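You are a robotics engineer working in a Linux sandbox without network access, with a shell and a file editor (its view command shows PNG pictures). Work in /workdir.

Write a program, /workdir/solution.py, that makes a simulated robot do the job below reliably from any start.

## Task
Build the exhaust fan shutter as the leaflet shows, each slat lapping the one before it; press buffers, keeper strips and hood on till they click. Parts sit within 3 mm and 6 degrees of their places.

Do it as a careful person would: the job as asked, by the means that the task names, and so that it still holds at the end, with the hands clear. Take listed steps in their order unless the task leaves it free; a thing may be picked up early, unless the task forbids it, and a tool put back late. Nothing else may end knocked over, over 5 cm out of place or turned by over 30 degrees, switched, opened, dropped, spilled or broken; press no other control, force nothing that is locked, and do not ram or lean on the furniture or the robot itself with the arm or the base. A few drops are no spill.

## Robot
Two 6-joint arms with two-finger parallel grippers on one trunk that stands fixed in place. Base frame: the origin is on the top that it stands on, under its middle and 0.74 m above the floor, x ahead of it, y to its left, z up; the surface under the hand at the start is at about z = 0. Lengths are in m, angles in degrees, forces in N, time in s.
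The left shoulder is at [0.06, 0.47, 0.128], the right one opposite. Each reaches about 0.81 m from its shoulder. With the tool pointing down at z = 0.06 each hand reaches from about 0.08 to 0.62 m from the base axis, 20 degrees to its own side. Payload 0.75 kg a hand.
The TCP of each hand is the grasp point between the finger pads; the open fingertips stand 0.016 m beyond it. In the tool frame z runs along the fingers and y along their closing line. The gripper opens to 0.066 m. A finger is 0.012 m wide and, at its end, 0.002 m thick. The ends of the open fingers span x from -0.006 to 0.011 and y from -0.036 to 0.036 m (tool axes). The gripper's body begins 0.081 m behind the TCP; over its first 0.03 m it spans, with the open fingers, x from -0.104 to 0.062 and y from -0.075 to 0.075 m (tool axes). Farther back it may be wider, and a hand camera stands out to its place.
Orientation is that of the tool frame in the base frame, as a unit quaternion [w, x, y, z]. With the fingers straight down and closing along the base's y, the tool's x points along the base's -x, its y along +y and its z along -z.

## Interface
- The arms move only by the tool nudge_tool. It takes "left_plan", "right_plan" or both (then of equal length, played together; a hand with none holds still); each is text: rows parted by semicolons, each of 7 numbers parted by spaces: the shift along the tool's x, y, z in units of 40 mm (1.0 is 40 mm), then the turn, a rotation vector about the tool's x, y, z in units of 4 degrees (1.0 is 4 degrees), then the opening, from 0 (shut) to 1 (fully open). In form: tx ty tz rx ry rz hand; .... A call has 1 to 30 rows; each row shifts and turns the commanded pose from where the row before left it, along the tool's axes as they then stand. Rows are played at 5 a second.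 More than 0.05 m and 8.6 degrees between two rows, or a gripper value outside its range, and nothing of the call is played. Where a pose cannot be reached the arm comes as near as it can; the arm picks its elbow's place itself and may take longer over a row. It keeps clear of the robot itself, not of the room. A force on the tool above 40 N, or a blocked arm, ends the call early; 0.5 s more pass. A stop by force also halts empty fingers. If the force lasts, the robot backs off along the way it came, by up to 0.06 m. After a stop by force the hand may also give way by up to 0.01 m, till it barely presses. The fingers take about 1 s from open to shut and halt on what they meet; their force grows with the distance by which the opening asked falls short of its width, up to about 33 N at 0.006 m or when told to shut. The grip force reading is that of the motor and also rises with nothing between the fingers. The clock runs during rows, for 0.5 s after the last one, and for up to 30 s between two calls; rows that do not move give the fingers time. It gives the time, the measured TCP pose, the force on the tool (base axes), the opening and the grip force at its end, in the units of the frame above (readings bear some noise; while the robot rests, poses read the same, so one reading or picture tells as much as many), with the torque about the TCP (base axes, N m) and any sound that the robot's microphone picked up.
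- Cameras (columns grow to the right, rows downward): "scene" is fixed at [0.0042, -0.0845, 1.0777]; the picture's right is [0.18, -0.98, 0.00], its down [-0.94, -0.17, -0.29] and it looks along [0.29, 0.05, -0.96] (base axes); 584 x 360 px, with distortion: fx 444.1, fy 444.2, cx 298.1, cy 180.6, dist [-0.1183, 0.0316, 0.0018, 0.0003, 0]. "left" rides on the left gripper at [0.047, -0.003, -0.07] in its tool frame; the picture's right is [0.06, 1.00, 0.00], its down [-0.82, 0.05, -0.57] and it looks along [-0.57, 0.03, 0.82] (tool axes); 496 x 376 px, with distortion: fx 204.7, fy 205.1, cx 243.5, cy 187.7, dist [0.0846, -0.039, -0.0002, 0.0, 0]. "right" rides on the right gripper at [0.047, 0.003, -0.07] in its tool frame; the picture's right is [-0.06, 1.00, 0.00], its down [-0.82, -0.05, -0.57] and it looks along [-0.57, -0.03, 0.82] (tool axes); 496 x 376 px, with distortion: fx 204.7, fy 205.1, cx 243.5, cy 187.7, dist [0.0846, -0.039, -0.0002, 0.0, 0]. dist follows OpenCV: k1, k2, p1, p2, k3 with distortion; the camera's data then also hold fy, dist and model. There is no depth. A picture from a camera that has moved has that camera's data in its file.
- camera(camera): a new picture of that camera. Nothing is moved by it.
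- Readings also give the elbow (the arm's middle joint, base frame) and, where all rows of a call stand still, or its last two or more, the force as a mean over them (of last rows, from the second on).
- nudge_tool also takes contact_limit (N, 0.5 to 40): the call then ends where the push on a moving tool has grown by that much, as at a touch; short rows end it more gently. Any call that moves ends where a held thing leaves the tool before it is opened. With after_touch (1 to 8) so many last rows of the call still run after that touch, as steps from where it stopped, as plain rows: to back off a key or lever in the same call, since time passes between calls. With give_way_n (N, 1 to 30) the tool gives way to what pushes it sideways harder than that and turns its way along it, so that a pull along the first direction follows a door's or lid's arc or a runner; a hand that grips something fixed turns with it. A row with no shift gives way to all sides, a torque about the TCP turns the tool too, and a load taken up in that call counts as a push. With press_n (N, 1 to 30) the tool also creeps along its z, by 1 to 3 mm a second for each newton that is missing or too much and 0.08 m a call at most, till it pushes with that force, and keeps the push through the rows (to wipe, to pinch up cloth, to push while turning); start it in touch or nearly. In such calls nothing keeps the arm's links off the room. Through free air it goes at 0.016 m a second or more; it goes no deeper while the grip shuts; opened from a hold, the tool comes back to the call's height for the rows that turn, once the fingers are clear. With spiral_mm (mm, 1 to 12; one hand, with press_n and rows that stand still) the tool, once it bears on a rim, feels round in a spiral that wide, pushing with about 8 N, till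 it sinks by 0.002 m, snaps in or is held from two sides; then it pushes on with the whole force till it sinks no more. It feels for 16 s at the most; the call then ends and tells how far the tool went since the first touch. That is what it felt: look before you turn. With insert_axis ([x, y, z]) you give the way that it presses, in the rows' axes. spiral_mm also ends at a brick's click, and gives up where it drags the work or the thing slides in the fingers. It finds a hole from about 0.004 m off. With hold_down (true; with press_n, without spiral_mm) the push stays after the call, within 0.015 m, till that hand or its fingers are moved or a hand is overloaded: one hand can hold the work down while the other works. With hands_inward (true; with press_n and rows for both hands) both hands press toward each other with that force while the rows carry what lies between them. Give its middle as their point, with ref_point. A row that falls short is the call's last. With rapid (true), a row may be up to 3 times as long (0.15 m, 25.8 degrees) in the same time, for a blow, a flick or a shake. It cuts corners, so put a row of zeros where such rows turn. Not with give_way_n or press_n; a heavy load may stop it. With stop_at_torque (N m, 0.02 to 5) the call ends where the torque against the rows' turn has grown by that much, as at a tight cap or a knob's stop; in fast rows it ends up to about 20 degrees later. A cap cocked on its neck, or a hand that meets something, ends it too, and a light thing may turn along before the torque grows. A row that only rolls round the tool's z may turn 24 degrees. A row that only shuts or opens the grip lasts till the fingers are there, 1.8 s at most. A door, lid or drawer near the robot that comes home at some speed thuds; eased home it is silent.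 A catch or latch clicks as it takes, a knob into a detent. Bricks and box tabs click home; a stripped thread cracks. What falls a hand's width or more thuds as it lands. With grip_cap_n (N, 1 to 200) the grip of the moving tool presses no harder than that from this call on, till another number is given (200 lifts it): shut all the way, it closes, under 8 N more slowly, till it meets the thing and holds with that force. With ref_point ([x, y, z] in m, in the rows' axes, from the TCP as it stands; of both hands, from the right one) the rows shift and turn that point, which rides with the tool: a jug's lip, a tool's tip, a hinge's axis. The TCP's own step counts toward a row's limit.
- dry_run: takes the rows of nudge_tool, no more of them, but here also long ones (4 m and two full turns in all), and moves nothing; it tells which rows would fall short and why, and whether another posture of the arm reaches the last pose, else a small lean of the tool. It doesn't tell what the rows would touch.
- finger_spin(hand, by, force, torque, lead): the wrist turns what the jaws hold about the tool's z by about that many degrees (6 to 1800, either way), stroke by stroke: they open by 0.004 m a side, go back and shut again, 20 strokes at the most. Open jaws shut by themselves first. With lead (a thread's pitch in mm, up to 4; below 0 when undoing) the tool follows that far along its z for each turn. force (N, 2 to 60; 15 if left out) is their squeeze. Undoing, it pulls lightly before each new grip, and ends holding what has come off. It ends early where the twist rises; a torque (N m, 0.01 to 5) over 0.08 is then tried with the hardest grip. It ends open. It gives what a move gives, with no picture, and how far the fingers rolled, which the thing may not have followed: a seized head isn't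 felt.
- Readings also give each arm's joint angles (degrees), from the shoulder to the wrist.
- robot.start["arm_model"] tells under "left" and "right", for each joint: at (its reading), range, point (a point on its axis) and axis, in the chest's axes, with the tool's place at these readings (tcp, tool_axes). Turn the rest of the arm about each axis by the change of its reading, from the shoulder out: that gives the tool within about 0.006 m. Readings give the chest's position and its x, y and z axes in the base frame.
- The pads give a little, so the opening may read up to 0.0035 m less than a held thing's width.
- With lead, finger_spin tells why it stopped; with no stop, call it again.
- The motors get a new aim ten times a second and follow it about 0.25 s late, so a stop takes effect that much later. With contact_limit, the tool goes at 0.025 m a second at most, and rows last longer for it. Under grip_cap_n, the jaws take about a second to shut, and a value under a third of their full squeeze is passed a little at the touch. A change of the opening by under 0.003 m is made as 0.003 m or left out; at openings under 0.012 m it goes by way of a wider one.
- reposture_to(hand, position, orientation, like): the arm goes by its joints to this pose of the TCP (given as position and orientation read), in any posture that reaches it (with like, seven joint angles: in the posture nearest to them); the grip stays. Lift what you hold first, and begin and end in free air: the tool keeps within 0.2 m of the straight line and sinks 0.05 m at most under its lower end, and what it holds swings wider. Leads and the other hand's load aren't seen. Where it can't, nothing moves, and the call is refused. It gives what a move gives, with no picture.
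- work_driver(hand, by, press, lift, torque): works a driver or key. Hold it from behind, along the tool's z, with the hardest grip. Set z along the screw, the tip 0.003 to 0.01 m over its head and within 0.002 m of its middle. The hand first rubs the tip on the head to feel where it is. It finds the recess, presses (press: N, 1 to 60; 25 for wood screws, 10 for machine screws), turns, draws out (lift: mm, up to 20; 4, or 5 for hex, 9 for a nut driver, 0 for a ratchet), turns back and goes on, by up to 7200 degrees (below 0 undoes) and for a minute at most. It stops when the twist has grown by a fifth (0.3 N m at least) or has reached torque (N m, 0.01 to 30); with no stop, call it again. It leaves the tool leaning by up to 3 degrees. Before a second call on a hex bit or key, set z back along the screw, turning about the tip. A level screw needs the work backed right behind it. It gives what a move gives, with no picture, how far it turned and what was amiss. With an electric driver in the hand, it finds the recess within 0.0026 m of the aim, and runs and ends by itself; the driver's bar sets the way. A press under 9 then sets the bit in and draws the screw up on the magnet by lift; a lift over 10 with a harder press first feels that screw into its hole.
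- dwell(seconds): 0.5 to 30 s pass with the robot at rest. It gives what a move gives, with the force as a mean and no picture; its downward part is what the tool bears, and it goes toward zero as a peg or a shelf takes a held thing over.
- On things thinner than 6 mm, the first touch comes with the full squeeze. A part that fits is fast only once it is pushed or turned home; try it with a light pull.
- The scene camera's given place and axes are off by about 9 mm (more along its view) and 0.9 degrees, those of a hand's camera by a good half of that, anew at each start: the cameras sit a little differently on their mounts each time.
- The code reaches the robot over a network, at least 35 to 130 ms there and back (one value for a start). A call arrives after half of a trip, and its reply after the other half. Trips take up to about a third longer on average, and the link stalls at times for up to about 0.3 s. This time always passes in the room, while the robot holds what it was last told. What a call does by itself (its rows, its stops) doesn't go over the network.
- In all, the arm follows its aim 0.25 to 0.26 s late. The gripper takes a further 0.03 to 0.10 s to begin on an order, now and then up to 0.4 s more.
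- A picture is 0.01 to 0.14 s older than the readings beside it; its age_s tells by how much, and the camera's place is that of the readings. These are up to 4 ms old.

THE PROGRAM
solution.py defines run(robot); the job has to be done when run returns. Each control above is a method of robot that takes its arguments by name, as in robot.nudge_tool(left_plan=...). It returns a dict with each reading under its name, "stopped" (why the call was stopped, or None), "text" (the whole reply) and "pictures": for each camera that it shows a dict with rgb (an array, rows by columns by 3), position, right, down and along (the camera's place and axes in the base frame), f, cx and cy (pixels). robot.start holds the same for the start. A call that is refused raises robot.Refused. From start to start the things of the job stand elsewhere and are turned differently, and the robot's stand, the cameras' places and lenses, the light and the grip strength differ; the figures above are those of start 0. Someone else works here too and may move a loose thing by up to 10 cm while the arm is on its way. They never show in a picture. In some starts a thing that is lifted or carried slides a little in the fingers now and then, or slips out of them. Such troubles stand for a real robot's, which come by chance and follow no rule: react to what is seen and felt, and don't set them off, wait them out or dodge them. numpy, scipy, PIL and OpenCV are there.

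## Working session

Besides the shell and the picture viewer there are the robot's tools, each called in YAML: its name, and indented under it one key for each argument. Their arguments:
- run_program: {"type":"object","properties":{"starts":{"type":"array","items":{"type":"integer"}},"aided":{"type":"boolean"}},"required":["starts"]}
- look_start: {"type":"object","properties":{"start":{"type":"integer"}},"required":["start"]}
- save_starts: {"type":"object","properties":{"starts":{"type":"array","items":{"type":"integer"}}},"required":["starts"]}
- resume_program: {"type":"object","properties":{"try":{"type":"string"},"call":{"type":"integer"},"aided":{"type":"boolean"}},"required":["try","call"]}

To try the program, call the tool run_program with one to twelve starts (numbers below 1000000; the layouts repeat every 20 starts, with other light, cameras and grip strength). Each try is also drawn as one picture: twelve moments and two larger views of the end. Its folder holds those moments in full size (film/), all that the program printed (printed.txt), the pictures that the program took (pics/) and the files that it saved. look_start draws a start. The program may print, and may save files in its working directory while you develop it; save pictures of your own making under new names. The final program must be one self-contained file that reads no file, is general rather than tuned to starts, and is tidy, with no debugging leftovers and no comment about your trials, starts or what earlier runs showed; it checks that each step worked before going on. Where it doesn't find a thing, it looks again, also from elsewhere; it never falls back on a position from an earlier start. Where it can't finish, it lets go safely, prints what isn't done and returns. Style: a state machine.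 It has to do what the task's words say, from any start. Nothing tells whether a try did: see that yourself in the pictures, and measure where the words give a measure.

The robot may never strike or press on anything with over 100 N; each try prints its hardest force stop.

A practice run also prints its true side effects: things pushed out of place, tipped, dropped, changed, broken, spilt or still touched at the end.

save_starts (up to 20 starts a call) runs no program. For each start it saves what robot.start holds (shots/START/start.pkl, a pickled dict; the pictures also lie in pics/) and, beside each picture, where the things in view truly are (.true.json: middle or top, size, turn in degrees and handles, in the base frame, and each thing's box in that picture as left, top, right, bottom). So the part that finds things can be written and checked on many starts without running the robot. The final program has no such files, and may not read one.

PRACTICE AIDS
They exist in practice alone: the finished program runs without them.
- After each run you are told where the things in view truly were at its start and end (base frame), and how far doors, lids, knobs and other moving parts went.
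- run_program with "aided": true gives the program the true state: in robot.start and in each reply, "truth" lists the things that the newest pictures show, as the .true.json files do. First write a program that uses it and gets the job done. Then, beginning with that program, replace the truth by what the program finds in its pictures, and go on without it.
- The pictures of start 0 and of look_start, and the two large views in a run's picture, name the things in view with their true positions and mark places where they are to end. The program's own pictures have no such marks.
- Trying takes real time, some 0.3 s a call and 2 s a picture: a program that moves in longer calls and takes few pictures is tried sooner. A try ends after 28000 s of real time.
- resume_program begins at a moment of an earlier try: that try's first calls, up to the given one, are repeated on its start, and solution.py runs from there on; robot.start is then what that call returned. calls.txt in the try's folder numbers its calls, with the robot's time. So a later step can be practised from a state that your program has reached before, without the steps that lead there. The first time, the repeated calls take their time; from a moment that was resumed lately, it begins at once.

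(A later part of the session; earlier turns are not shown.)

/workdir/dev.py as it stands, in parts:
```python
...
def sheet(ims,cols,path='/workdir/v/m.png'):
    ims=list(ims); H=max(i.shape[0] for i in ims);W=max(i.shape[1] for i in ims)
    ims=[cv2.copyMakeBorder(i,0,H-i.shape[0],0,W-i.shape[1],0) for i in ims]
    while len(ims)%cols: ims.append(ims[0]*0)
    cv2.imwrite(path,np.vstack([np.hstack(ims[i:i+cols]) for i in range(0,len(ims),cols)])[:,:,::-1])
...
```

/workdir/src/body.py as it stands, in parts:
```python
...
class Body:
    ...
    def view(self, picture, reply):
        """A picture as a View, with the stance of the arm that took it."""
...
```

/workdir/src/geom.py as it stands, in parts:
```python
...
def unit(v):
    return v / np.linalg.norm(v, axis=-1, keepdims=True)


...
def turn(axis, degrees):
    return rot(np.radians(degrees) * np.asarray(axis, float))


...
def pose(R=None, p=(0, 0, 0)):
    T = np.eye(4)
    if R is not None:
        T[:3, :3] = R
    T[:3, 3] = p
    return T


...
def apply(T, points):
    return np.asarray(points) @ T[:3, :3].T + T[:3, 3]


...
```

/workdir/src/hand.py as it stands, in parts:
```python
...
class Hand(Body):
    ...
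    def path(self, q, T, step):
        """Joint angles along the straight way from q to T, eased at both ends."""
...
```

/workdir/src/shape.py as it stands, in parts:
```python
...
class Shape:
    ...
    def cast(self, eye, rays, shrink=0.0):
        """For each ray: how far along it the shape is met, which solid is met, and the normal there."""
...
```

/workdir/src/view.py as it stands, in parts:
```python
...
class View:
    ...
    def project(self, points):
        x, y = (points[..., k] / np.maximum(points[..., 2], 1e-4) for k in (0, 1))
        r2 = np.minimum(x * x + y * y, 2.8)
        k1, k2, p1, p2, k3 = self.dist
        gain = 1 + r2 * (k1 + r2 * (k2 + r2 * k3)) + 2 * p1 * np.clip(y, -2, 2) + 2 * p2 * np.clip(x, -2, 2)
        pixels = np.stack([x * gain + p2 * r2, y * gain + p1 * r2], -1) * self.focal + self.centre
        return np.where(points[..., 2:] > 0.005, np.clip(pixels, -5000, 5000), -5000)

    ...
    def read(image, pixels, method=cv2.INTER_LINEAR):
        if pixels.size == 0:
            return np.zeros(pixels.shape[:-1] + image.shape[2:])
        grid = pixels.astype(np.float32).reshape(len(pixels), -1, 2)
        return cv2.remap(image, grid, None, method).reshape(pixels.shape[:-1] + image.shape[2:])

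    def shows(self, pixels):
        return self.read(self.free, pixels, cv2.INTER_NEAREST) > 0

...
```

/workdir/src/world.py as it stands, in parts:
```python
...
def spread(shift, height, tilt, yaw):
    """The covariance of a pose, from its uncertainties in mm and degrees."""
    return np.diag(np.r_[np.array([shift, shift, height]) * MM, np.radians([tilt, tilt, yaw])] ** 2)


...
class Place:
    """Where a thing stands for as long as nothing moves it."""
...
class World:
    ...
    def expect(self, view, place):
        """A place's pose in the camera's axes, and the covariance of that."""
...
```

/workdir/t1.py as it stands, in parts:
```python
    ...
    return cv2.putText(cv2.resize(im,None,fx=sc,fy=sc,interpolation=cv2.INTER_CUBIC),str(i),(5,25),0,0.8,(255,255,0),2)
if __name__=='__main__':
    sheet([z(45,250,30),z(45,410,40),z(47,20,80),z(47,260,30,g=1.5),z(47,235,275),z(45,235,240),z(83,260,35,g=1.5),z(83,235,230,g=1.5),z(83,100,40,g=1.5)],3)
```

run_program:
  starts: [4,6,8,10,11,12,14,17,18,19]
  aided: true

```text
start 4: the program ran to its end; ended at 180 s after 82 calls; force stops 0; side effects: none; picture: runs/018_start4/film.png
truly, at the start (base frame, m): shutter frame middle [0.255, 0.068, 0.022], turned -90.0 degrees; shutter slat middle [0.185, 0.313, 0.024], turned -89.0 degrees; shutter slat middle [0.249, 0.315, 0.024], turned -89.0 degrees; shutter slat middle [0.313, 0.317, 0.024], turned -89.0 degrees; shutter slat middle [0.373, 0.352, 0.023], turned 91.0 degrees; shutter slat middle [0.446, 0.237, 0.019], turned -86.0 degrees; insect screen middle [0.294, -0.129, 0.024], turned 85.0 degrees; rubber buffer middle [0.357, -0.282, 0.015], turned 170.0 degrees; keeper strip middle [0.207, -0.263, 0.015], turned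 92.0 degrees; keeper strip middle [0.318, -0.387, 0.012], turned 24.0 degrees; rain hood middle [0.43, -0.183, 0.027], turned -93.0 degrees; trim board middle [0.303, -0.207, 0.008], turned -93.0 degrees; slat board middle [0.313, 0.317, 0.011], turned -89.0 degrees; brown plug middle [0.475, -0.218, 0.006], turned 0.0 degrees; leaflet middle [0.588, 0.073, 0.133], turned -89.0 degrees; yellow plug middle [0.504, -0.218, 0.006], turned 0.0 degrees
truly, at the end (base frame, m): shutter frame middle [0.255, 0.068, 0.022], turned -90.0 degrees; shutter slat middle [0.185, 0.313, 0.024], turned -89.0 degrees; shutter slat middle [0.249, 0.315, 0.024], turned -89.0 degrees; shutter slat middle [0.313, 0.317, 0.024], turned -89.0 degrees; shutter slat middle [0.373, 0.352, 0.023], turned 91.0 degrees; shutter slat middle [0.446, 0.237, 0.019], turned -86.0 degrees; insect screen middle [0.294, -0.129, 0.024], turned 85.0 degrees; rubber buffer middle [0.159, -0.103, 0.006], turned -89.0 degrees; rubber buffer middle [0.326, -0.227, 0.015], turned 163.0 degrees; keeper strip middle [0.207, -0.263, 0.015], turned 92.0 degrees; keeper strip middle [0.318, -0.387, 0.012], turned 24.0 degrees; rain hood middle [0.43, -0.183, 0.027], turned -93.0 degrees; slat board middle [0.313, 0.317, 0.011], turned -89.0 degrees; trim board middle [0.303, -0.207, 0.008], turned -93.0 degrees; brown lead middle [0.475, -0.345, 0.003]; brown plug middle [0.475, -0.218, 0.006], turned 0.0 degrees
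left frame 0.86; left frame 0.87; left frame 0.87; left frame 0.92; right frame 0.94; right frame 0.9; right frame 0.89; right frame 0.95;

start 6: the program crashed; ended at 0 s after 0 calls; force stops 0; side effects: none; picture: runs/018_start6/film.png
truly, at the start (base frame, m): shutter frame middle [0.279, 0.045, 0.022], turned -89.0 degrees; shutter slat middle [0.17, 0.264, 0.024], turned -86.0 degrees; shutter slat middle [0.234, 0.268, 0.024], turned -86.0 degrees; shutter slat middle [0.297, 0.272, 0.024], turned -86.0 degrees; shutter slat middle [0.361, 0.277, 0.024], turned -86.0 degrees; shutter slat middle [0.425, 0.281, 0.024], turned -86.0 degrees; insect screen middle [0.309, -0.175, 0.023], turned 84.0 degrees; keeper strip middle [0.275, -0.317, 0.015], turned -90.0 degrees; keeper strip middle [0.275, -0.367, 0.015], turned -90.0 degrees; rain hood middle [0.488, -0.247, 0.018], turned 170.0 degrees; brown plug middle [0.475, -0.268, 0.006], turned 0.0 degrees; trim board middle [0.3, -0.255, 0.008], turned -90.0 degrees; yellow plug middle [0.504, -0.268, 0.006], turned 0.0 degrees; brown lead middle [0.475, -0.395, 0.003]; yellow lead middle [0.505, -0.395, 0.003]; slat board middle [0.298, 0.272, 0.011], turned -86.0 degrees
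truly, at the end (base frame, m): shutter frame middle [0.279, 0.045, 0.022], turned -89.0 degrees; shutter slat middle [0.17, 0.264, 0.024], turned -86.0 degrees; shutter slat middle [0.234, 0.268, 0.024], turned -86.0 degrees; shutter slat middle [0.297, 0.272, 0.024], turned -86.0 degrees; shutter slat middle [0.361, 0.277, 0.024], turned -86.0 degrees; shutter slat middle [0.425, 0.281, 0.024], turned -86.0 degrees; insect screen middle [0.309, -0.175, 0.023], turned 84.0 degrees; keeper strip middle [0.275, -0.317, 0.015], turned -90.0 degrees; keeper strip middle [0.275, -0.367, 0.015], turned -90.0 degrees; rain hood middle [0.488, -0.247, 0.018], turned 170.0 degrees; brown plug middle [0.475, -0.268, 0.006], turned 0.0 degrees; trim board middle [0.3, -0.255, 0.008], turned -90.0 degrees; yellow plug middle [0.504, -0.268, 0.006], turned 0.0 degrees; brown lead middle [0.475, -0.395, 0.003]; yellow lead middle [0.505, -0.395, 0.003]; slat board middle [0.298, 0.272, 0.011], turned -86.0 degrees
Traceback (most recent call last):
  File "solution.py", line 4, in run
    E.job(E.Rec(robot))
    ~~~~~^^^^^^^^^^^^^^
  File "/workdir/gather.py", line 6, in job
    T0=robot.start['truth']; leaf=[t for t in T0 if t['name']=='leaflet'][0]['centre']
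                                  ~~~~~~~~~~~~~~~~~~~~~~~~~~~~~~~~~~~~~~~^^^
IndexError: list index out of range

start 8: the program crashed; ended at 0 s after 0 calls; force stops 0; side effects: none; picture: runs/018_start8/film.png
truly, at the start (base frame, m): shutter frame middle [0.306, 0.036, 0.022], turned -88.0 degrees; shutter slat middle [0.184, 0.26, 0.024], turned -86.0 degrees; shutter slat middle [0.248, 0.265, 0.024], turned -86.0 degrees; shutter slat middle [0.312, 0.27, 0.024], turned -86.0 degrees; shutter slat middle [0.376, 0.274, 0.024], turned -86.0 degrees; shutter slat middle [0.44, 0.279, 0.024], turned -86.0 degrees; insect screen middle [0.297, -0.182, 0.024], turned -18.0 degrees; rubber buffer middle [0.162, -0.329, 0.015], turned -76.0 degrees; keeper strip middle [0.275, -0.317, 0.015], turned -90.0 degrees; keeper strip middle [0.244, -0.395, 0.014], turned -106.0 degrees; rain hood middle [0.456, -0.256, 0.011], turned 90.0 degrees; trim board middle [0.3, -0.255, 0.008], turned -90.0 degrees; slat board middle [0.313, 0.27, 0.011], turned -86.0 degrees; brown plug middle [0.477, -0.268, 0.006], turned -1.0 degrees; yellow plug middle [0.504, -0.268, 0.006], turned 0.0 degrees; brown lead middle [0.475, -0.395, 0.003]
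truly, at the end (base frame, m): shutter frame middle [0.306, 0.036, 0.022], turned -88.0 degrees; shutter slat middle [0.184, 0.26, 0.024], turned -86.0 degrees; shutter slat middle [0.248, 0.265, 0.024], turned -86.0 degrees; shutter slat middle [0.312, 0.27, 0.024], turned -86.0 degrees; shutter slat middle [0.376, 0.274, 0.024], turned -86.0 degrees; shutter slat middle [0.44, 0.279, 0.024], turned -86.0 degrees; insect screen middle [0.297, -0.182, 0.024], turned -18.0 degrees; rubber buffer middle [0.162, -0.329, 0.015], turned -76.0 degrees; keeper strip middle [0.275, -0.317, 0.015], turned -90.0 degrees; keeper strip middle [0.244, -0.395, 0.014], turned -106.0 degrees; rain hood middle [0.456, -0.256, 0.011], turned 90.0 degrees; trim board middle [0.3, -0.255, 0.008], turned -90.0 degrees; slat board middle [0.313, 0.27, 0.011], turned -86.0 degrees; brown plug middle [0.477, -0.268, 0.006], turned -1.0 degrees; yellow plug middle [0.504, -0.268, 0.006], turned 0.0 degrees; brown lead middle [0.475, -0.395, 0.003]
Traceback (most recent call last):
  File "solution.py", line 4, in run
    E.job(E.Rec(robot))
    ~~~~~^^^^^^^^^^^^^^
  File "/workdir/gather.py", line 6, in job
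    T0=robot.start['truth']; leaf=[t for t in T0 if t['name']=='leaflet'][0]['centre']
                                  ~~~~~~~~~~~~~~~~~~~~~~~~~~~~~~~~~~~~~~~^^^
IndexError: list index out of range

start 10: the program ran to its end; ended at 186 s after 82 calls; force stops 0; side effects: none; picture: runs/018_start10/film.png
truly, at the start (base frame, m): shutter frame middle [0.366, 0.022, 0.022], turned -94.0 degrees; shutter slat middle [0.214, 0.265, 0.024], turned -89.0 degrees; shutter slat middle [0.278, 0.266, 0.024], turned -89.0 degrees; shutter slat middle [0.342, 0.268, 0.024], turned -89.0 degrees; shutter slat middle [0.406, 0.27, 0.024], turned -89.0 degrees; shutter slat middle [0.47, 0.271, 0.024], turned -89.0 degrees; insect screen middle [0.328, -0.218, 0.024], turned -134.0 degrees; rubber buffer middle [0.199, -0.201, 0.006], turned 99.0 degrees; rubber buffer middle [0.207, -0.428, 0.006], turned 143.0 degrees; keeper strip middle [0.4, -0.417, 0.006], turned 88.0 degrees; keeper strip middle [0.245, -0.37, 0.015], turned 92.0 degrees; rain hood middle [0.485, -0.269, 0.012], turned 93.0 degrees; trim board middle [0.35, -0.255, 0.008], turned -90.0 degrees; slat board middle [0.342, 0.268, 0.011], turned -89.0 degrees; brown plug middle [0.525, -0.268, 0.006], turned 0.0 degrees; leaflet middle [0.639, 0.094, 0.133], turned -91.0 degrees
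truly, at the end (base frame, m): shutter frame middle [0.366, 0.022, 0.022], turned -94.0 degrees; shutter slat middle [0.214, 0.265, 0.024], turned -89.0 degrees; shutter slat middle [0.278, 0.266, 0.024], turned -89.0 degrees; shutter slat middle [0.342, 0.268, 0.024], turned -89.0 degrees; shutter slat middle [0.406, 0.27, 0.024], turned -89.0 degrees; shutter slat middle [0.47, 0.271, 0.024], turned -89.0 degrees; insect screen middle [0.328, -0.218, 0.024], turned -134.0 degrees; rubber buffer middle [0.199, -0.201, 0.006], turned 99.0 degrees; rubber buffer middle [0.207, -0.428, 0.006], turned 143.0 degrees; keeper strip middle [0.4, -0.417, 0.006], turned 88.0 degrees; keeper strip middle [0.245, -0.37, 0.015], turned 92.0 degrees; rain hood middle [0.485, -0.269, 0.012], turned 93.0 degrees; slat board middle [0.342, 0.268, 0.011], turned -89.0 degrees; trim board middle [0.35, -0.255, 0.008], turned -90.0 degrees; brown lead middle [0.525, -0.395, 0.003]; brown plug middle [0.525, -0.268, 0.006], turned 0.0 degrees
left frame 0.88; left frame 0.87; left frame 0.89; left frame 0.9; right frame 0.93; right frame 0.93; right frame 0.87; right frame 0.95; the right arm was stopped: out of reach

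start 11: the program ran to its end; ended at 185 s after 81 calls; force stops 0; side effects: none; picture: runs/018_start11/film.png
truly, at the start (base frame, m): shutter frame middle [0.272, 0.076, 0.022], turned 6.0 degrees; shutter slat middle [0.224, 0.324, 0.024], turned -90.0 degrees; shutter slat middle [0.288, 0.324, 0.024], turned -90.0 degrees; shutter slat middle [0.352, 0.324, 0.024], turned -90.0 degrees; shutter slat middle [0.416, 0.323, 0.024], turned -90.0 degrees; shutter slat middle [0.48, 0.323, 0.024], turned -90.0 degrees; insect screen middle [0.365, -0.155, 0.024], turned -90.0 degrees; rubber buffer middle [0.245, -0.115, 0.015], turned -90.0 degrees; rubber buffer middle [0.203, -0.406, 0.006], turned 83.0 degrees; keeper strip middle [0.325, -0.267, 0.015], turned -90.0 degrees; keeper strip middle [0.389, -0.376, 0.012], turned 56.0 degrees; rain hood middle [0.488, -0.201, 0.016], turned 74.0 degrees; trim board middle [0.35, -0.205, 0.008], turned -90.0 degrees; slat board middle [0.353, 0.324, 0.011], turned -90.0 degrees; leaflet middle [0.628, 0.103, 0.133], turned -90.0 degrees; brown plug middle [0.525, -0.218, 0.006], turned 0.0 degrees
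truly, at the end (base frame, m): shutter frame middle [0.272, 0.076, 0.022], turned 6.0 degrees; shutter slat middle [0.224, 0.324, 0.024], turned -90.0 degrees; shutter slat middle [0.288, 0.324, 0.024], turned -90.0 degrees; shutter slat middle [0.352, 0.324, 0.024], turned -90.0 degrees; shutter slat middle [0.416, 0.323, 0.024], turned -90.0 degrees; shutter slat middle [0.48, 0.323, 0.024], turned -90.0 degrees; insect screen middle [0.365, -0.155, 0.024], turned -90.0 degrees; rubber buffer middle [0.245, -0.115, 0.015], turned -90.0 degrees; rubber buffer middle [0.203, -0.406, 0.006], turned 83.0 degrees; keeper strip middle [0.325, -0.267, 0.015], turned -90.0 degrees; keeper strip middle [0.389, -0.376, 0.012], turned 56.0 degrees; rain hood middle [0.488, -0.201, 0.016], turned 74.0 degrees; slat board middle [0.353, 0.324, 0.011], turned -90.0 degrees; trim board middle [0.35, -0.205, 0.008], turned -90.0 degrees; brown lead middle [0.525, -0.345, 0.003]; brown plug middle [0.525, -0.218, 0.006], turned 0.0 degrees
left frame 0.93; left frame 0.91; left frame 0.85; left frame 0.92; right frame 0.84; right frame 0.88; right frame 0.81; right frame 0.9; the right arm was stopped: out of reach
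the right arm was stopped: out of reach

start 12: the program ran to its end; ended at 188 s after 85 calls; force stops 0; side effects: none; picture: runs/018_start12/film.png
truly, at the start (base frame, m): shutter frame middle [0.336, 0.028, 0.022], turned -96.0 degrees; shutter slat middle [0.159, 0.257, 0.024], turned -88.0 degrees; shutter slat middle [0.223, 0.259, 0.024], turned -88.0 degrees; shutter slat middle [0.287, 0.262, 0.024], turned -88.0 degrees; shutter slat middle [0.351, 0.265, 0.024], turned -88.0 degrees; shutter slat middle [0.415, 0.267, 0.024], turned -88.0 degrees; insect screen middle [0.314, -0.203, 0.024], turned -92.0 degrees; keeper strip middle [0.297, -0.313, 0.015], turned 79.0 degrees; keeper strip middle [0.259, -0.452, 0.011], turned 157.0 degrees; rain hood middle [0.495, -0.249, 0.011], turned -35.0 degrees; trim board middle [0.298, -0.252, 0.008], turned -92.0 degrees; slat board middle [0.288, 0.262, 0.011], turned -88.0 degrees; brown plug middle [0.473, -0.271, 0.006], turned -2.0 degrees; leaflet middle [0.585, 0.025, 0.133], turned -90.0 degrees; yellow plug middle [0.501, -0.272, 0.006], turned -2.0 degrees; brown lead middle [0.468, -0.398, 0.003]
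truly, at the end (base frame, m): shutter frame middle [0.336, 0.028, 0.022], turned -96.0 degrees; shutter slat middle [0.159, 0.257, 0.024], turned -88.0 degrees; shutter slat middle [0.223, 0.259, 0.024], turned -88.0 degrees; shutter slat middle [0.287, 0.262, 0.024], turned -88.0 degrees; shutter slat middle [0.351, 0.265, 0.024], turned -88.0 degrees; shutter slat middle [0.415, 0.267, 0.024], turned -88.0 degrees; insect screen middle [0.314, -0.203, 0.024], turned -92.0 degrees; rubber buffer middle [0.175, -0.167, 0.015], turned 174.0 degrees; rubber buffer middle [0.174, -0.258, 0.015], turned 41.0 degrees; keeper strip middle [0.297, -0.313, 0.015], turned 79.0 degrees; keeper strip middle [0.259, -0.452, 0.011], turned 157.0 degrees; rain hood middle [0.495, -0.249, 0.011], turned -35.0 degrees; slat board middle [0.288, 0.262, 0.011], turned -88.0 degrees; trim board middle [0.298, -0.252, 0.008], turned -92.0 degrees; brown lead middle [0.468, -0.398, 0.003]; brown plug middle [0.473, -0.271, 0.006], turned -2.0 degrees
left frame 0.86; left frame 0.9; left frame 0.87; left frame 0.89; right frame 0.9; right frame 0.91; right frame 0.9; right frame 0.94;

start 14: the program ran to its end; ended at 178 s after 82 calls; force stops 0; side effects: none; picture: runs/018_start14/film.png
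truly, at the start (base frame, m): shutter frame middle [0.279, 0.029, 0.022], turned -88.0 degrees; shutter slat middle [0.164, 0.25, 0.024], turned -88.0 degrees; shutter slat middle [0.228, 0.252, 0.024], turned -88.0 degrees; shutter slat middle [0.291, 0.255, 0.024], turned -88.0 degrees; shutter slat middle [0.355, 0.257, 0.024], turned -88.0 degrees; shutter slat middle [0.419, 0.259, 0.024], turned -88.0 degrees; insect screen middle [0.315, -0.205, 0.024], turned -90.0 degrees; rubber buffer middle [0.21, -0.111, 0.006], turned 176.0 degrees; rubber buffer middle [0.197, -0.461, 0.006], turned 104.0 degrees; keeper strip middle [0.275, -0.317, 0.015], turned -90.0 degrees; keeper strip middle [0.303, -0.396, 0.014], turned -73.0 degrees; rain hood middle [0.425, -0.225, 0.027], turned -90.0 degrees; trim board middle [0.3, -0.255, 0.008], turned -90.0 degrees; brown plug middle [0.475, -0.268, 0.006], turned 0.0 degrees; yellow plug middle [0.504, -0.268, 0.006], turned 0.0 degrees; leaflet middle [0.586, 0.135, 0.133], turned -93.0 degrees
truly, at the end (base frame, m): shutter frame middle [0.279, 0.029, 0.022], turned -88.0 degrees; shutter slat middle [0.164, 0.25, 0.024], turned -88.0 degrees; shutter slat middle [0.228, 0.252, 0.024], turned -88.0 degrees; shutter slat middle [0.291, 0.255, 0.024], turned -88.0 degrees; shutter slat middle [0.355, 0.257, 0.024], turned -88.0 degrees; shutter slat middle [0.419, 0.259, 0.024], turned -88.0 degrees; insect screen middle [0.315, -0.205, 0.024], turned -90.0 degrees; rubber buffer middle [0.21, -0.111, 0.006], turned 176.0 degrees; rubber buffer middle [0.197, -0.461, 0.006], turned 104.0 degrees; keeper strip middle [0.275, -0.317, 0.015], turned -90.0 degrees; keeper strip middle [0.303, -0.396, 0.014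], turned -73.0 degrees; rain hood middle [0.425, -0.225, 0.027], turned -90.0 degrees; slat board middle [0.292, 0.255, 0.011], turned -88.0 degrees; trim board middle [0.3, -0.255, 0.008], turned -90.0 degrees; brown lead middle [0.475, -0.395, 0.003]; brown plug middle [0.475, -0.268, 0.006], turned 0.0 degrees
left frame 0.9; left frame 0.88; left frame 0.88; left frame 0.92; right frame 0.94; right frame 0.91; right frame 0.89; right frame 0.95; the right arm was stopped: out of reach
the right arm was stopped: out of reach

start 17: the program crashed; ended at 0 s after 0 calls; force stops 0; side effects: none; picture: runs/018_start17/film.png
truly, at the start (base frame, m): shutter frame middle [0.31, 0.062, 0.022], turned 94.0 degrees; shutter slat middle [0.203, 0.297, 0.024], turned -91.0 degrees; shutter slat middle [0.267, 0.296, 0.024], turned -91.0 degrees; shutter slat middle [0.331, 0.296, 0.024], turned -91.0 degrees; shutter slat middle [0.395, 0.295, 0.024], turned -91.0 degrees; shutter slat middle [0.459, 0.295, 0.024], turned -91.0 degrees; insect screen middle [0.365, -0.155, 0.024], turned -90.0 degrees; rubber buffer middle [0.244, -0.146, 0.015], turned -152.0 degrees; rubber buffer middle [0.355, -0.318, 0.015], turned 88.0 degrees; keeper strip middle [0.325, -0.267, 0.015], turned -90.0 degrees; keeper strip middle [0.226, -0.317, 0.015], turned -92.0 degrees; rain hood middle [0.492, -0.206, 0.014], turned -82.0 degrees; trim board middle [0.35, -0.205, 0.008], turned -90.0 degrees; slat board middle [0.331, 0.296, 0.011], turned -91.0 degrees; brown plug middle [0.526, -0.218, 0.006], turned 0.0 degrees; yellow plug middle [0.554, -0.218, 0.006], turned 0.0 degrees
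truly, at the end (base frame, m): shutter frame middle [0.31, 0.062, 0.022], turned 94.0 degrees; shutter slat middle [0.203, 0.297, 0.024], turned -91.0 degrees; shutter slat middle [0.267, 0.296, 0.024], turned -91.0 degrees; shutter slat middle [0.331, 0.296, 0.024], turned -91.0 degrees; shutter slat middle [0.395, 0.295, 0.024], turned -91.0 degrees; shutter slat middle [0.459, 0.295, 0.024], turned -91.0 degrees; insect screen middle [0.365, -0.155, 0.024], turned -90.0 degrees; rubber buffer middle [0.244, -0.146, 0.015], turned -152.0 degrees; rubber buffer middle [0.355, -0.318, 0.015], turned 88.0 degrees; keeper strip middle [0.325, -0.267, 0.015], turned -90.0 degrees; keeper strip middle [0.226, -0.317, 0.015], turned -92.0 degrees; rain hood middle [0.492, -0.206, 0.014], turned -82.0 degrees; trim board middle [0.35, -0.205, 0.008], turned -90.0 degrees; slat board middle [0.331, 0.296, 0.011], turned -91.0 degrees; brown plug middle [0.526, -0.218, 0.006], turned 0.0 degrees; yellow plug middle [0.554, -0.218, 0.006], turned 0.0 degrees
Traceback (most recent call last):
  File "solution.py", line 4, in run
    E.job(E.Rec(robot))
    ~~~~~^^^^^^^^^^^^^^
  File "/workdir/gather.py", line 6, in job
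    T0=robot.start['truth']; leaf=[t for t in T0 if t['name']=='leaflet'][0]['centre']
                                  ~~~~~~~~~~~~~~~~~~~~~~~~~~~~~~~~~~~~~~~^^^
IndexError: list index out of range

start 18: the program ran to its end; ended at 189 s after 84 calls; force stops 0; side effects: none; picture: runs/018_start18/film.png
truly, at the start (base frame, m): shutter frame middle [0.365, 0.071, 0.022], turned -7.0 degrees; shutter slat middle [0.241, 0.31, 0.024], turned -90.0 degrees; shutter slat middle [0.305, 0.31, 0.024], turned -90.0 degrees; shutter slat middle [0.369, 0.31, 0.024], turned -90.0 degrees; shutter slat middle [0.433, 0.31, 0.024], turned -90.0 degrees; shutter slat middle [0.497, 0.31, 0.024], turned -90.0 degrees; insect screen middle [0.365, -0.155, 0.024], turned -90.0 degrees; rubber buffer middle [0.2, -0.111, 0.006], turned 158.0 degrees; rubber buffer middle [0.265, -0.222, 0.015], turned 58.0 degrees; keeper strip middle [0.2, -0.295, 0.014], turned -83.0 degrees; keeper strip middle [0.355, -0.378, 0.011], turned -120.0 degrees; rain hood middle [0.573, -0.192, 0.011], turned 3.0 degrees; slat board middle [0.37, 0.31, 0.011], turned -90.0 degrees; trim board middle [0.35, -0.205, 0.008], turned -90.0 degrees; leaflet middle [0.635, 0.075, 0.133], turned -90.0 degrees; brown plug middle [0.529, -0.214, 0.006], turned -2.0 degrees
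truly, at the end (base frame, m): shutter frame middle [0.365, 0.071, 0.022], turned -7.0 degrees; shutter slat middle [0.241, 0.31, 0.024], turned -90.0 degrees; shutter slat middle [0.305, 0.31, 0.024], turned -90.0 degrees; shutter slat middle [0.369, 0.31, 0.024], turned -90.0 degrees; shutter slat middle [0.433, 0.31, 0.024], turned -90.0 degrees; shutter slat middle [0.497, 0.31, 0.024], turned -90.0 degrees; insect screen middle [0.365, -0.155, 0.024], turned -90.0 degrees; rubber buffer middle [0.2, -0.111, 0.006], turned 158.0 degrees; rubber buffer middle [0.265, -0.222, 0.015], turned 58.0 degrees; keeper strip middle [0.2, -0.295, 0.014], turned -83.0 degrees; keeper strip middle [0.355, -0.378, 0.011], turned -120.0 degrees; rain hood middle [0.573, -0.192, 0.011], turned 3.0 degrees; slat board middle [0.37, 0.31, 0.011], turned -90.0 degrees; trim board middle [0.35, -0.205, 0.008], turned -90.0 degrees; brown lead middle [0.525, -0.341, 0.003]; brown plug middle [0.523, -0.468, 0.006], turned -1.0 degrees
left frame 0.9; left frame 0.86; left frame 0.81; left frame 0.93; right frame 0.92; right frame 0.88; right frame 0.9; right frame 0.94;

start 19: the program ran to its end; ended at 183 s after 83 calls; force stops 0; side effects: none; picture: runs/018_start19/film.png
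truly, at the start (base frame, m): shutter frame middle [0.29, 0.091, 0.022], turned 180.0 degrees; shutter slat middle [0.235, 0.319, 0.024], turned -93.0 degrees; shutter slat middle [0.299, 0.316, 0.024], turned -93.0 degrees; shutter slat middle [0.363, 0.312, 0.024], turned -93.0 degrees; shutter slat middle [0.433, 0.293, 0.024], turned -95.0 degrees; shutter slat middle [0.491, 0.305, 0.024], turned -93.0 degrees; insect screen middle [0.365, -0.155, 0.024], turned -90.0 degrees; rubber buffer middle [0.245, -0.175, 0.015], turned -90.0 degrees; keeper strip middle [0.292, -0.253, 0.015], turned -93.0 degrees; keeper strip middle [0.37, -0.346, 0.014], turned 59.0 degrees; rain hood middle [0.475, -0.175, 0.027], turned -90.0 degrees; trim board middle [0.35, -0.205, 0.008], turned -90.0 degrees; slat board middle [0.364, 0.312, 0.011], turned -93.0 degrees; brown plug middle [0.525, -0.218, 0.006], turned 0.0 degrees; yellow plug middle [0.554, -0.218, 0.006], turned 0.0 degrees; leaflet middle [0.643, 0.073, 0.133], turned -89.0 degrees
truly, at the end (base frame, m): shutter frame middle [0.29, 0.091, 0.022], turned 180.0 degrees; shutter slat middle [0.235, 0.319, 0.024], turned -93.0 degrees; shutter slat middle [0.299, 0.316, 0.024], turned -93.0 degrees; shutter slat middle [0.363, 0.312, 0.024], turned -93.0 degrees; shutter slat middle [0.433, 0.293, 0.024], turned -95.0 degrees; shutter slat middle [0.491, 0.305, 0.024], turned -93.0 degrees; insect screen middle [0.365, -0.155, 0.024], turned -90.0 degrees; rubber buffer middle [0.232, -0.138, 0.015], turned 158.0 degrees; rubber buffer middle [0.245, -0.175, 0.015], turned -90.0 degrees; keeper strip middle [0.292, -0.253, 0.015], turned -93.0 degrees; keeper strip middle [0.37, -0.346, 0.014], turned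 59.0 degrees; rain hood middle [0.475, -0.175, 0.027], turned -90.0 degrees; slat board middle [0.364, 0.312, 0.011], turned -93.0 degrees; trim board middle [0.35, -0.205, 0.008], turned -90.0 degrees; brown lead middle [0.525, -0.345, 0.003]; brown plug middle [0.525, -0.218, 0.006], turned 0.0 degrees
left frame 0.93; left frame 0.91; left frame 0.88; left frame 0.92; right frame 0.94; right frame 0.91; right frame 0.85; right frame 0.94;
```

```bash
cd /workdir && ls runs/018*/views.pkl
```

```text
runs/018_start10/views.pkl
runs/018_start11/views.pkl
runs/018_start12/views.pkl
runs/018_start14/views.pkl
runs/018_start18/views.pkl
runs/018_start19/views.pkl
runs/018_start4/views.pkl
```

```bash
cd /workdir && cat > off.py <<'E'
from dev import *
import glob
def load(run):
    W,out,T0=pickle.load(open(run+'/views.pkl','rb'))
    for o in out:
        v=o[1]; v.image=cv2.GaussianBlur((v.rgb*v.stance.body.gain).astype(np.float32),(0,0),0.6)
    return W,out,T0
RUNS=sorted(glob.glob('/workdir/runs/01[78]*/views.pkl')); RUNS=[r[:-10] for r in RUNS]
def lab(im,s): return cv2.putText(np.ascontiguousarray(im),str(s),(5,20),0,0.6,(255,255,0),2)
E
python3 - <<'E'
import sys; sys.path.insert(0,'/workdir')
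from off import *
W,out,T0=load('/workdir/runs/018_start12')
print([(i,o[0]) for i,o in enumerate(out)])
sheet([lab(out[i][1].rgb,i) for i in (0,1,6,7,8,13,14,19,20,21,22,23)],4)
E
grep -v "nudge_tool$\|camera$" runs/018_start14/calls.txt | head
```

```text
[(0, 'centre'), (1, 'centre'), (2, 'frame'), (3, 'frame'), (4, 'frame'), (5, 'frame'), (6, 'survey'), (7, 'survey'), (8, 'survey'), (9, 'shutter slat'), (10, 'shutter slat'), (11, 'shutter slat'), (12, 'shutter slat'), (13, 'centre'), (14, 'centre'), (15, 'frame'), (16, 'frame'), (17, 'frame'), (18, 'frame'), (19, 'survey'), (20, 'survey'), (21, 'survey'), (22, 'insect screen'), (23, 'insect screen'), (24, 'rubber buffer'), (25, 'rubber buffer'), (26, 'rubber buffer'), (27, 'rubber buffer'), (28, 'rubber buffer'), (29, 'rubber buffer'), (30, 'keeper strip'), (31, 'keeper strip'), (32, 'keeper strip'), (33, 'keeper strip'), (34, 'rain hood'), (35, 'rain hood'), (36, 'rain hood')]
```

View /workdir/v/m.png

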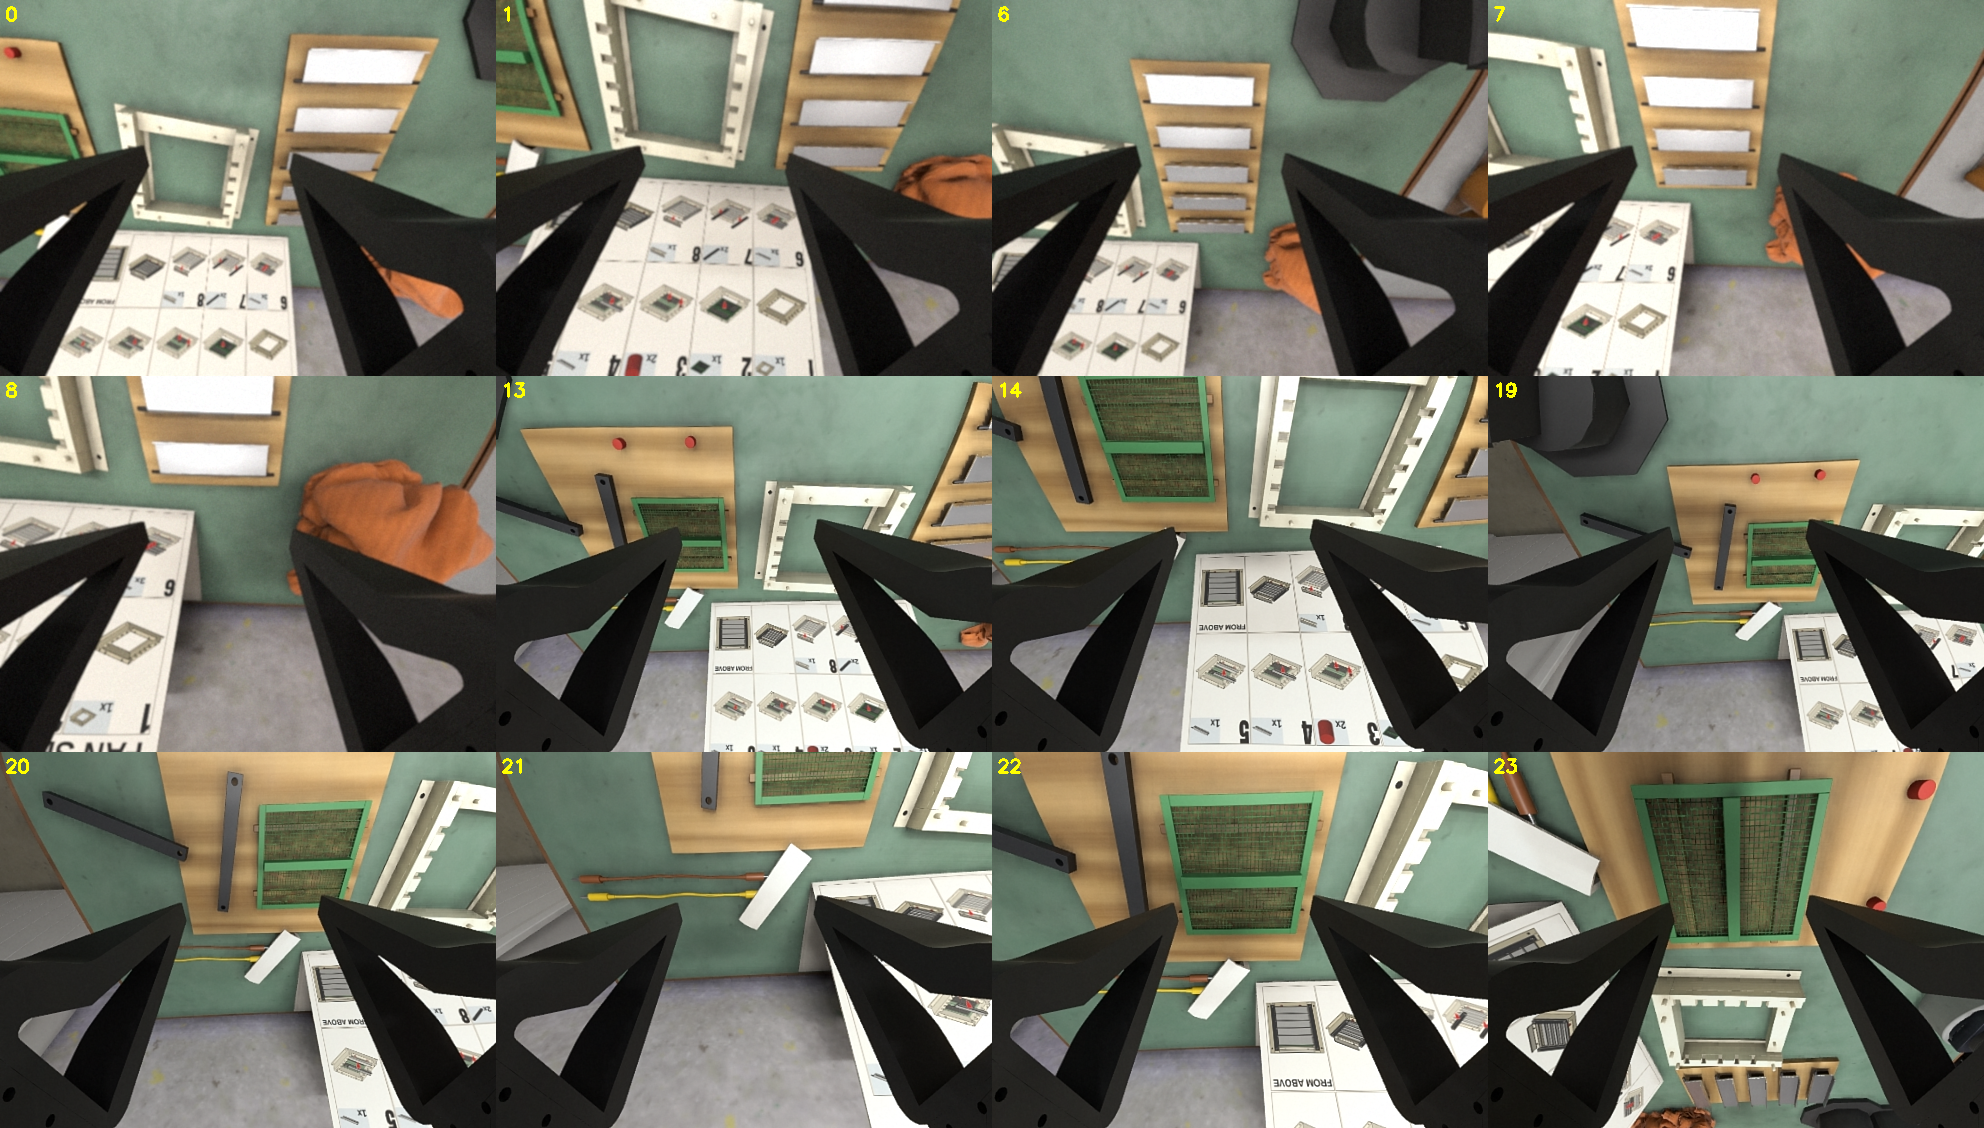

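```bash
cd /workdir && cat > src/seek.py <<'E'
from src.hand import *

TABLE = np.array([[0.05, -0.64], [0.70, 0.64]])
UNSEEN = 0.25


def grid(low, high, cell):
    return np.stack(np.meshgrid(*(np.arange(a, b, cell) for a, b in zip(low, high)), indexing="ij"), -1)


def tint_at(view, tint, spots, level, blur=0.0):
    """A tint as the view shows it at some spots of a level, and which of them it shows at all."""
    points = np.concatenate([spots, np.full(spots.shape[:-1] + (1,), level)], -1)
    camera = view.camera
    pixels = view.project(apply(inv(camera), points))
    steep = np.linalg.norm(spots - camera[:2, 3], axis=-1) < 1.5 * (camera[2, 3] - level)
    return view.read(view.tint(tint, blur), pixels), view.shows(pixels) & steep


def templates(shape, cell):
    """For each yaw, a filter that answers to the shape's tint within its outline from above, and to none around it."""
    middle = (shape.corners.min(0) + shape.corners.max(0)) / 2
    half = int((np.linalg.norm(np.ptp(shape.corners, axis=0)[:2]) / 2 + 0.02) / cell)
    spots = grid([-half, -half], [half + 1, half + 1], 1) * cell + middle[:2]
    met = shape.cast(5 * Z, np.c_[spots.reshape(-1, 2), np.full(spots[..., 0].size, -5)])[1]
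    inside = (shape.tints[met] == shape.tint).reshape(spots.shape[:2])
    away = cv2.distanceTransform((~inside).astype(np.uint8), cv2.DIST_L2, 3) * cell
    around = (away > 0.004) & (away < 0.018)
    kernel = (inside / inside.sum() - around / around.sum()).astype(np.float32)
    return [(yaw, cv2.warpAffine(kernel, cv2.getRotationMatrix2D((half, half), yaw, 1), kernel.shape))
            for yaw in (np.arange(0, 180, 6.0) if half * cell > 0.04 else [0.0])]


def leads(view, kind, near=None):
    """Spots at which a view has something of a kind's tint and outline, the likeliest first."""
    cell, level = (2 * MM if kind is BUFFER else 3 * MM), 0.007 + kind.size[2] / 2
    spots = grid(*(TABLE if near is None else (near[:2] - 0.24, near[:2] + 0.24)), cell)
    tint, seen = tint_at(view, kind.shape.tint, spots, level)
    tint = np.where(seen, tint, UNSEEN).astype(np.float32)
    yaws, kernels = zip(*templates(kind.shape, cell))
    scores = np.array([cv2.GaussianBlur(cv2.filter2D(tint, -1, kernel), (0, 0), 0.8) for kernel in kernels])
    best, found = scores.max(0), []
    if near is not None:
        best[np.linalg.norm(spots - near[:2], axis=2) > 0.12] = 0
    while len(found) < 8 and best.max() > 0.27:
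        at = np.unravel_index(best.argmax(), best.shape)
        lead = SimpleNamespace(kind=kind, score=best[at], point=np.r_[spots[at], level], yaw=yaws[scores[:, at[0], at[1]].argmax()])
        local = (spots - spots[at]) @ turn(Z, lead.yaw)[:2, :2]
        best[np.all(np.abs(local) < kind.size[:2] * (0.75, 0.5) + 0.006, 2)] = 0
        found.append(lead)
    return found


def worth(fit):
    """How well a fit explains its picture: about 0.9 where it is the right one."""
    return 0 if fit is None else (2 * fit.match + fit.weakest + fit.colour - 0.01 * fit.strain ** 2) / 4


def try_rest(world, view, kind, lead, R, blockers):
    """Fits a kind at a lead, turned by R."""
    camera = view.camera
    ray = (lead.point - camera[:3, 3]) / (camera[2, 3] - lead.point[2])
    height = np.ptp(kind.shape.corners @ R[2])
    middle = lead.point + ray * (lead.point[2] - 0.007 - height / 2)
    doubt = spread(1, 1, 1, 15 if kind is BUFFER else 3)
    axes = np.c_[unit(np.cross(Z, np.cross(R[:, 0] + 1e-3 * R[:, 2], Z))), unit(np.cross(Z, R[:, 0] + 1e-3 * R[:, 2]))]
    doubt[3:, 3:] += axes @ np.diag(np.radians(kind.wobble) ** 2) @ axes.T
    T, cov = world.expect(view, Place(pose(R, middle - R @ kind.middle), doubt))
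    ray = camera[:3, :3].T @ ray
    sideways = 1.5 * MM if kind is BUFFER else 4 * MM
    cov = block_diag(sideways ** 2 * np.eye(3) + (9 * MM) ** 2 * np.outer(ray, ray), cov[3:, 3:])
    return view.fit(kind.shape, T, cov, blockers)
E
cat > t7.py <<'E'
from off import *
from src.seek import *
N={'shutter frame':FRAME,'shutter slat':SLAT,'insect screen':SCREEN,'rubber buffer':BUFFER,'keeper strip':KEEPER,'rain hood':HOOD}
def alltruth(out):
    o=[]
    for x in out[::-1]:
        for t in x[3]:
            if t['name'] in N and not any(u['name']==t['name'] and np.linalg.norm(np.subtract(t['centre'],u['centre']))<0.005 for u in o): o.append(t)
    return o
if __name__=='__main__':
  for run in RUNS:
    W,out,T0=load(run); tr=alltruth(out); t0=time.time(); print(run[-11:])
    for name,k in N.items():
        L=[l for o in out if o[0] in('survey','centre') for l in leads(o[1],k)]; L.sort(key=lambda l:-l.score); K=[]
        for l in L:
            if all(np.linalg.norm(l.point-m.point)>0.03 for m in K): K.append(l)
        s=''
        for l in K[:sum(t['name']==name for t in tr)+3]:
            d,t=min(((np.linalg.norm(l.point[:2]-t['centre'][:2]),t) for t in tr),key=lambda x:x[0])
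            s+=' %.2f%s'%(l.score,'+%d'%(d*1e3) if t['name']==name and d<0.03 else '['+(t['name'].split()[1][:4] if d<0.06 else '%.2f,%.2f'%tuple(l.point[:2]))+']')
        print('  ',k.name[:6],s)
    print(time.time()-t0)
E
python3 t7.py
```

```text
/017_start0
   frame  0.64+3 0.34[0.34,0.26] 0.33[slat] 0.32[0.63,-0.05]
   slat  0.89+2 0.88+6 0.87+5 0.86+9 0.82[hood] 0.75[0.26,0.03] 0.73[0.30,0.17] 0.72+17
   insect  0.61+5
   buffer  0.80+3 0.66+8 0.66[0.63,0.26] 0.56[0.64,0.22]
   keeper  0.86+4 0.85+3 0.63[slat] 0.58[slat] 0.51[slat]
   hood  0.81[slat] 0.81[slat] 0.81[slat] 0.75[slat]
8.004879236221313
/017_start3
   frame  0.68+5 0.33[0.63,-0.04] 0.31[slat] 0.29[0.58,0.36]
   slat  0.89+4 0.88+3 0.88+6 0.85+5 0.82[hood] 0.73[0.35,0.07] 0.72[0.33,0.13] 0.72[0.17,0.07]
   insect  0.68+6
   buffer  0.70+9 0.70+3 0.62[0.64,0.23] 0.56[0.63,0.27]
   keeper  0.89+6 0.85+9 0.61[slat] 0.56[slat] 0.50[slat]
   hood  0.81[slat] 0.81[slat] 0.80[slat] 0.73[0.25,0.16]
9.337040901184082
018_start10
   frame  0.63+8 0.35[0.55,0.22] 0.34[0.63,-0.02] 0.29[slat]
   slat  0.89+5 0.89+8 0.87+4 0.87+3 0.86+2 0.77[hood] 0.74[0.34,0.11] 0.73[0.38,-0.06]
   insect  0.56+2
   buffer  0.83+3 0.80+9 0.57[0.63,0.28] 0.57[0.63,0.25]
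   keeper  0.84+2 0.78+0 0.71[0.25,0.64] 0.69[0.37,0.64] 0.56[slat]
   hood  0.82+9 0.79[slat] 0.77[slat] 0.77[slat]
9.23265290260315
018_start11
   frame  0.68+9 0.35[0.44,0.09] 0.32[0.62,-0.01] 0.30[0.43,0.23]
   slat  0.89+2 0.88+3 0.85+2 0.85+2 0.78[hood] 0.78+8 0.75[0.35,0.12] 0.74[0.18,0.10]
   insect  0.62+6
   buffer  0.71+7 0.70+9 0.62[0.61,0.30] 0.56[0.60,0.26]
   keeper  0.88+7 0.84+6 0.57[slat] 0.54[slat] 0.41[0.38,-0.59]
   hood  0.82[slat] 0.81[slat] 0.81[slat] 0.75[slat]
9.102697610855103
018_start12
   frame  0.62+5 0.34[0.05,0.46] 0.33[0.58,0.13] 0.31[0.36,0.20]
   slat  0.88+3 0.88[hood] 0.87+4 0.87+5 0.85+10 0.83+2 0.73[0.33,-0.05] 0.73[0.25,0.00]
   insect  0.59+3
   buffer  0.81+4 0.76+3 0.53[0.57,0.20] 0.37[0.58,0.16]
   keeper  0.86+5 0.85+5 0.67[0.70,-0.38] 0.64[0.60,0.23] 0.63[0.70,-0.23]
   hood  0.76[slat] 0.75[slat] 0.74[slat] 0.72[slat]
9.336232662200928
018_start14
   frame  0.60+0 0.40[0.58,0.25] 0.37[slat] 0.36[slat]
   slat  0.89+2 0.86+9 0.85+5 0.83+1 0.83+2 0.82[hood] 0.79[0.31,0.12] 0.75[0.25,0.11]
   insect  0.65+0
   buffer  0.83+3 0.79+5 0.56[0.58,0.30]
   keeper  0.86+1 0.82+1 0.71[0.34,0.64] 0.68[hood] 0.65[0.70,-0.22]
   hood  0.88+3 0.76[slat] 0.76[slat] 0.74[slat]
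9.47062349319458
018_start18
   frame  0.75+6 0.31[0.05,0.46] 0.30[0.63,-0.05] 0.29[slat]
   slat  0.89+6 0.89+4 0.88[hood] 0.87+7 0.87+8 0.77[0.32,-0.01] 0.73[0.45,0.06] 0.72[0.41,0.15]
   insect  0.65+1
   buffer  0.82+3 0.76+2 0.60[0.63,0.26] 0.43[0.61,0.22]
   keeper  0.85+2 0.75+9 0.51[0.61,-0.14] 0.48[0.65,-0.14] 0.48[slat]
   hood  0.78[slat] 0.78[slat] 0.78[slat] 0.77[stri]
9.35930061340332
018_start19
   frame  0.76+10 0.37[0.45,0.08] 0.32[slat] 0.29[0.11,0.10]
   slat  0.87+5 0.84+6 0.84+7 0.84+4 0.81+13 0.76[0.37,0.06] 0.76[hood] 0.76[0.20,0.06]
   insect  0.69+5
   buffer  0.76+6 0.75+5 0.65[0.63,0.25] 0.52[0.64,0.21]
   keeper  0.86+7 0.81+5 0.74[hood] 0.52[slat] 0.49[0.62,-0.14]
   hood  0.88+7 0.83[slat] 0.80[slat] 0.79[slat]
9.356846570968628
/018_start4
   frame  0.62+2 0.33[0.42,0.07] 0.32[0.26,0.23] 0.30[slat]
   slat  0.90+1 0.87+1 0.86+4 0.84+3 0.83+2 0.79[hood] 0.74[0.22,-0.02] 0.74[0.22,0.15]
   insect  0.64+4
   buffer  0.85+5 0.70+8 0.68[0.57,0.26] 0.46[0.57,0.22]
   keeper  0.87+4 0.83+5 0.67[hood] 0.57[0.68,-0.28] 0.54[slat]
   hood  0.85+6 0.79[slat] 0.77[slat] 0.73[slat]
9.22214126586914
```

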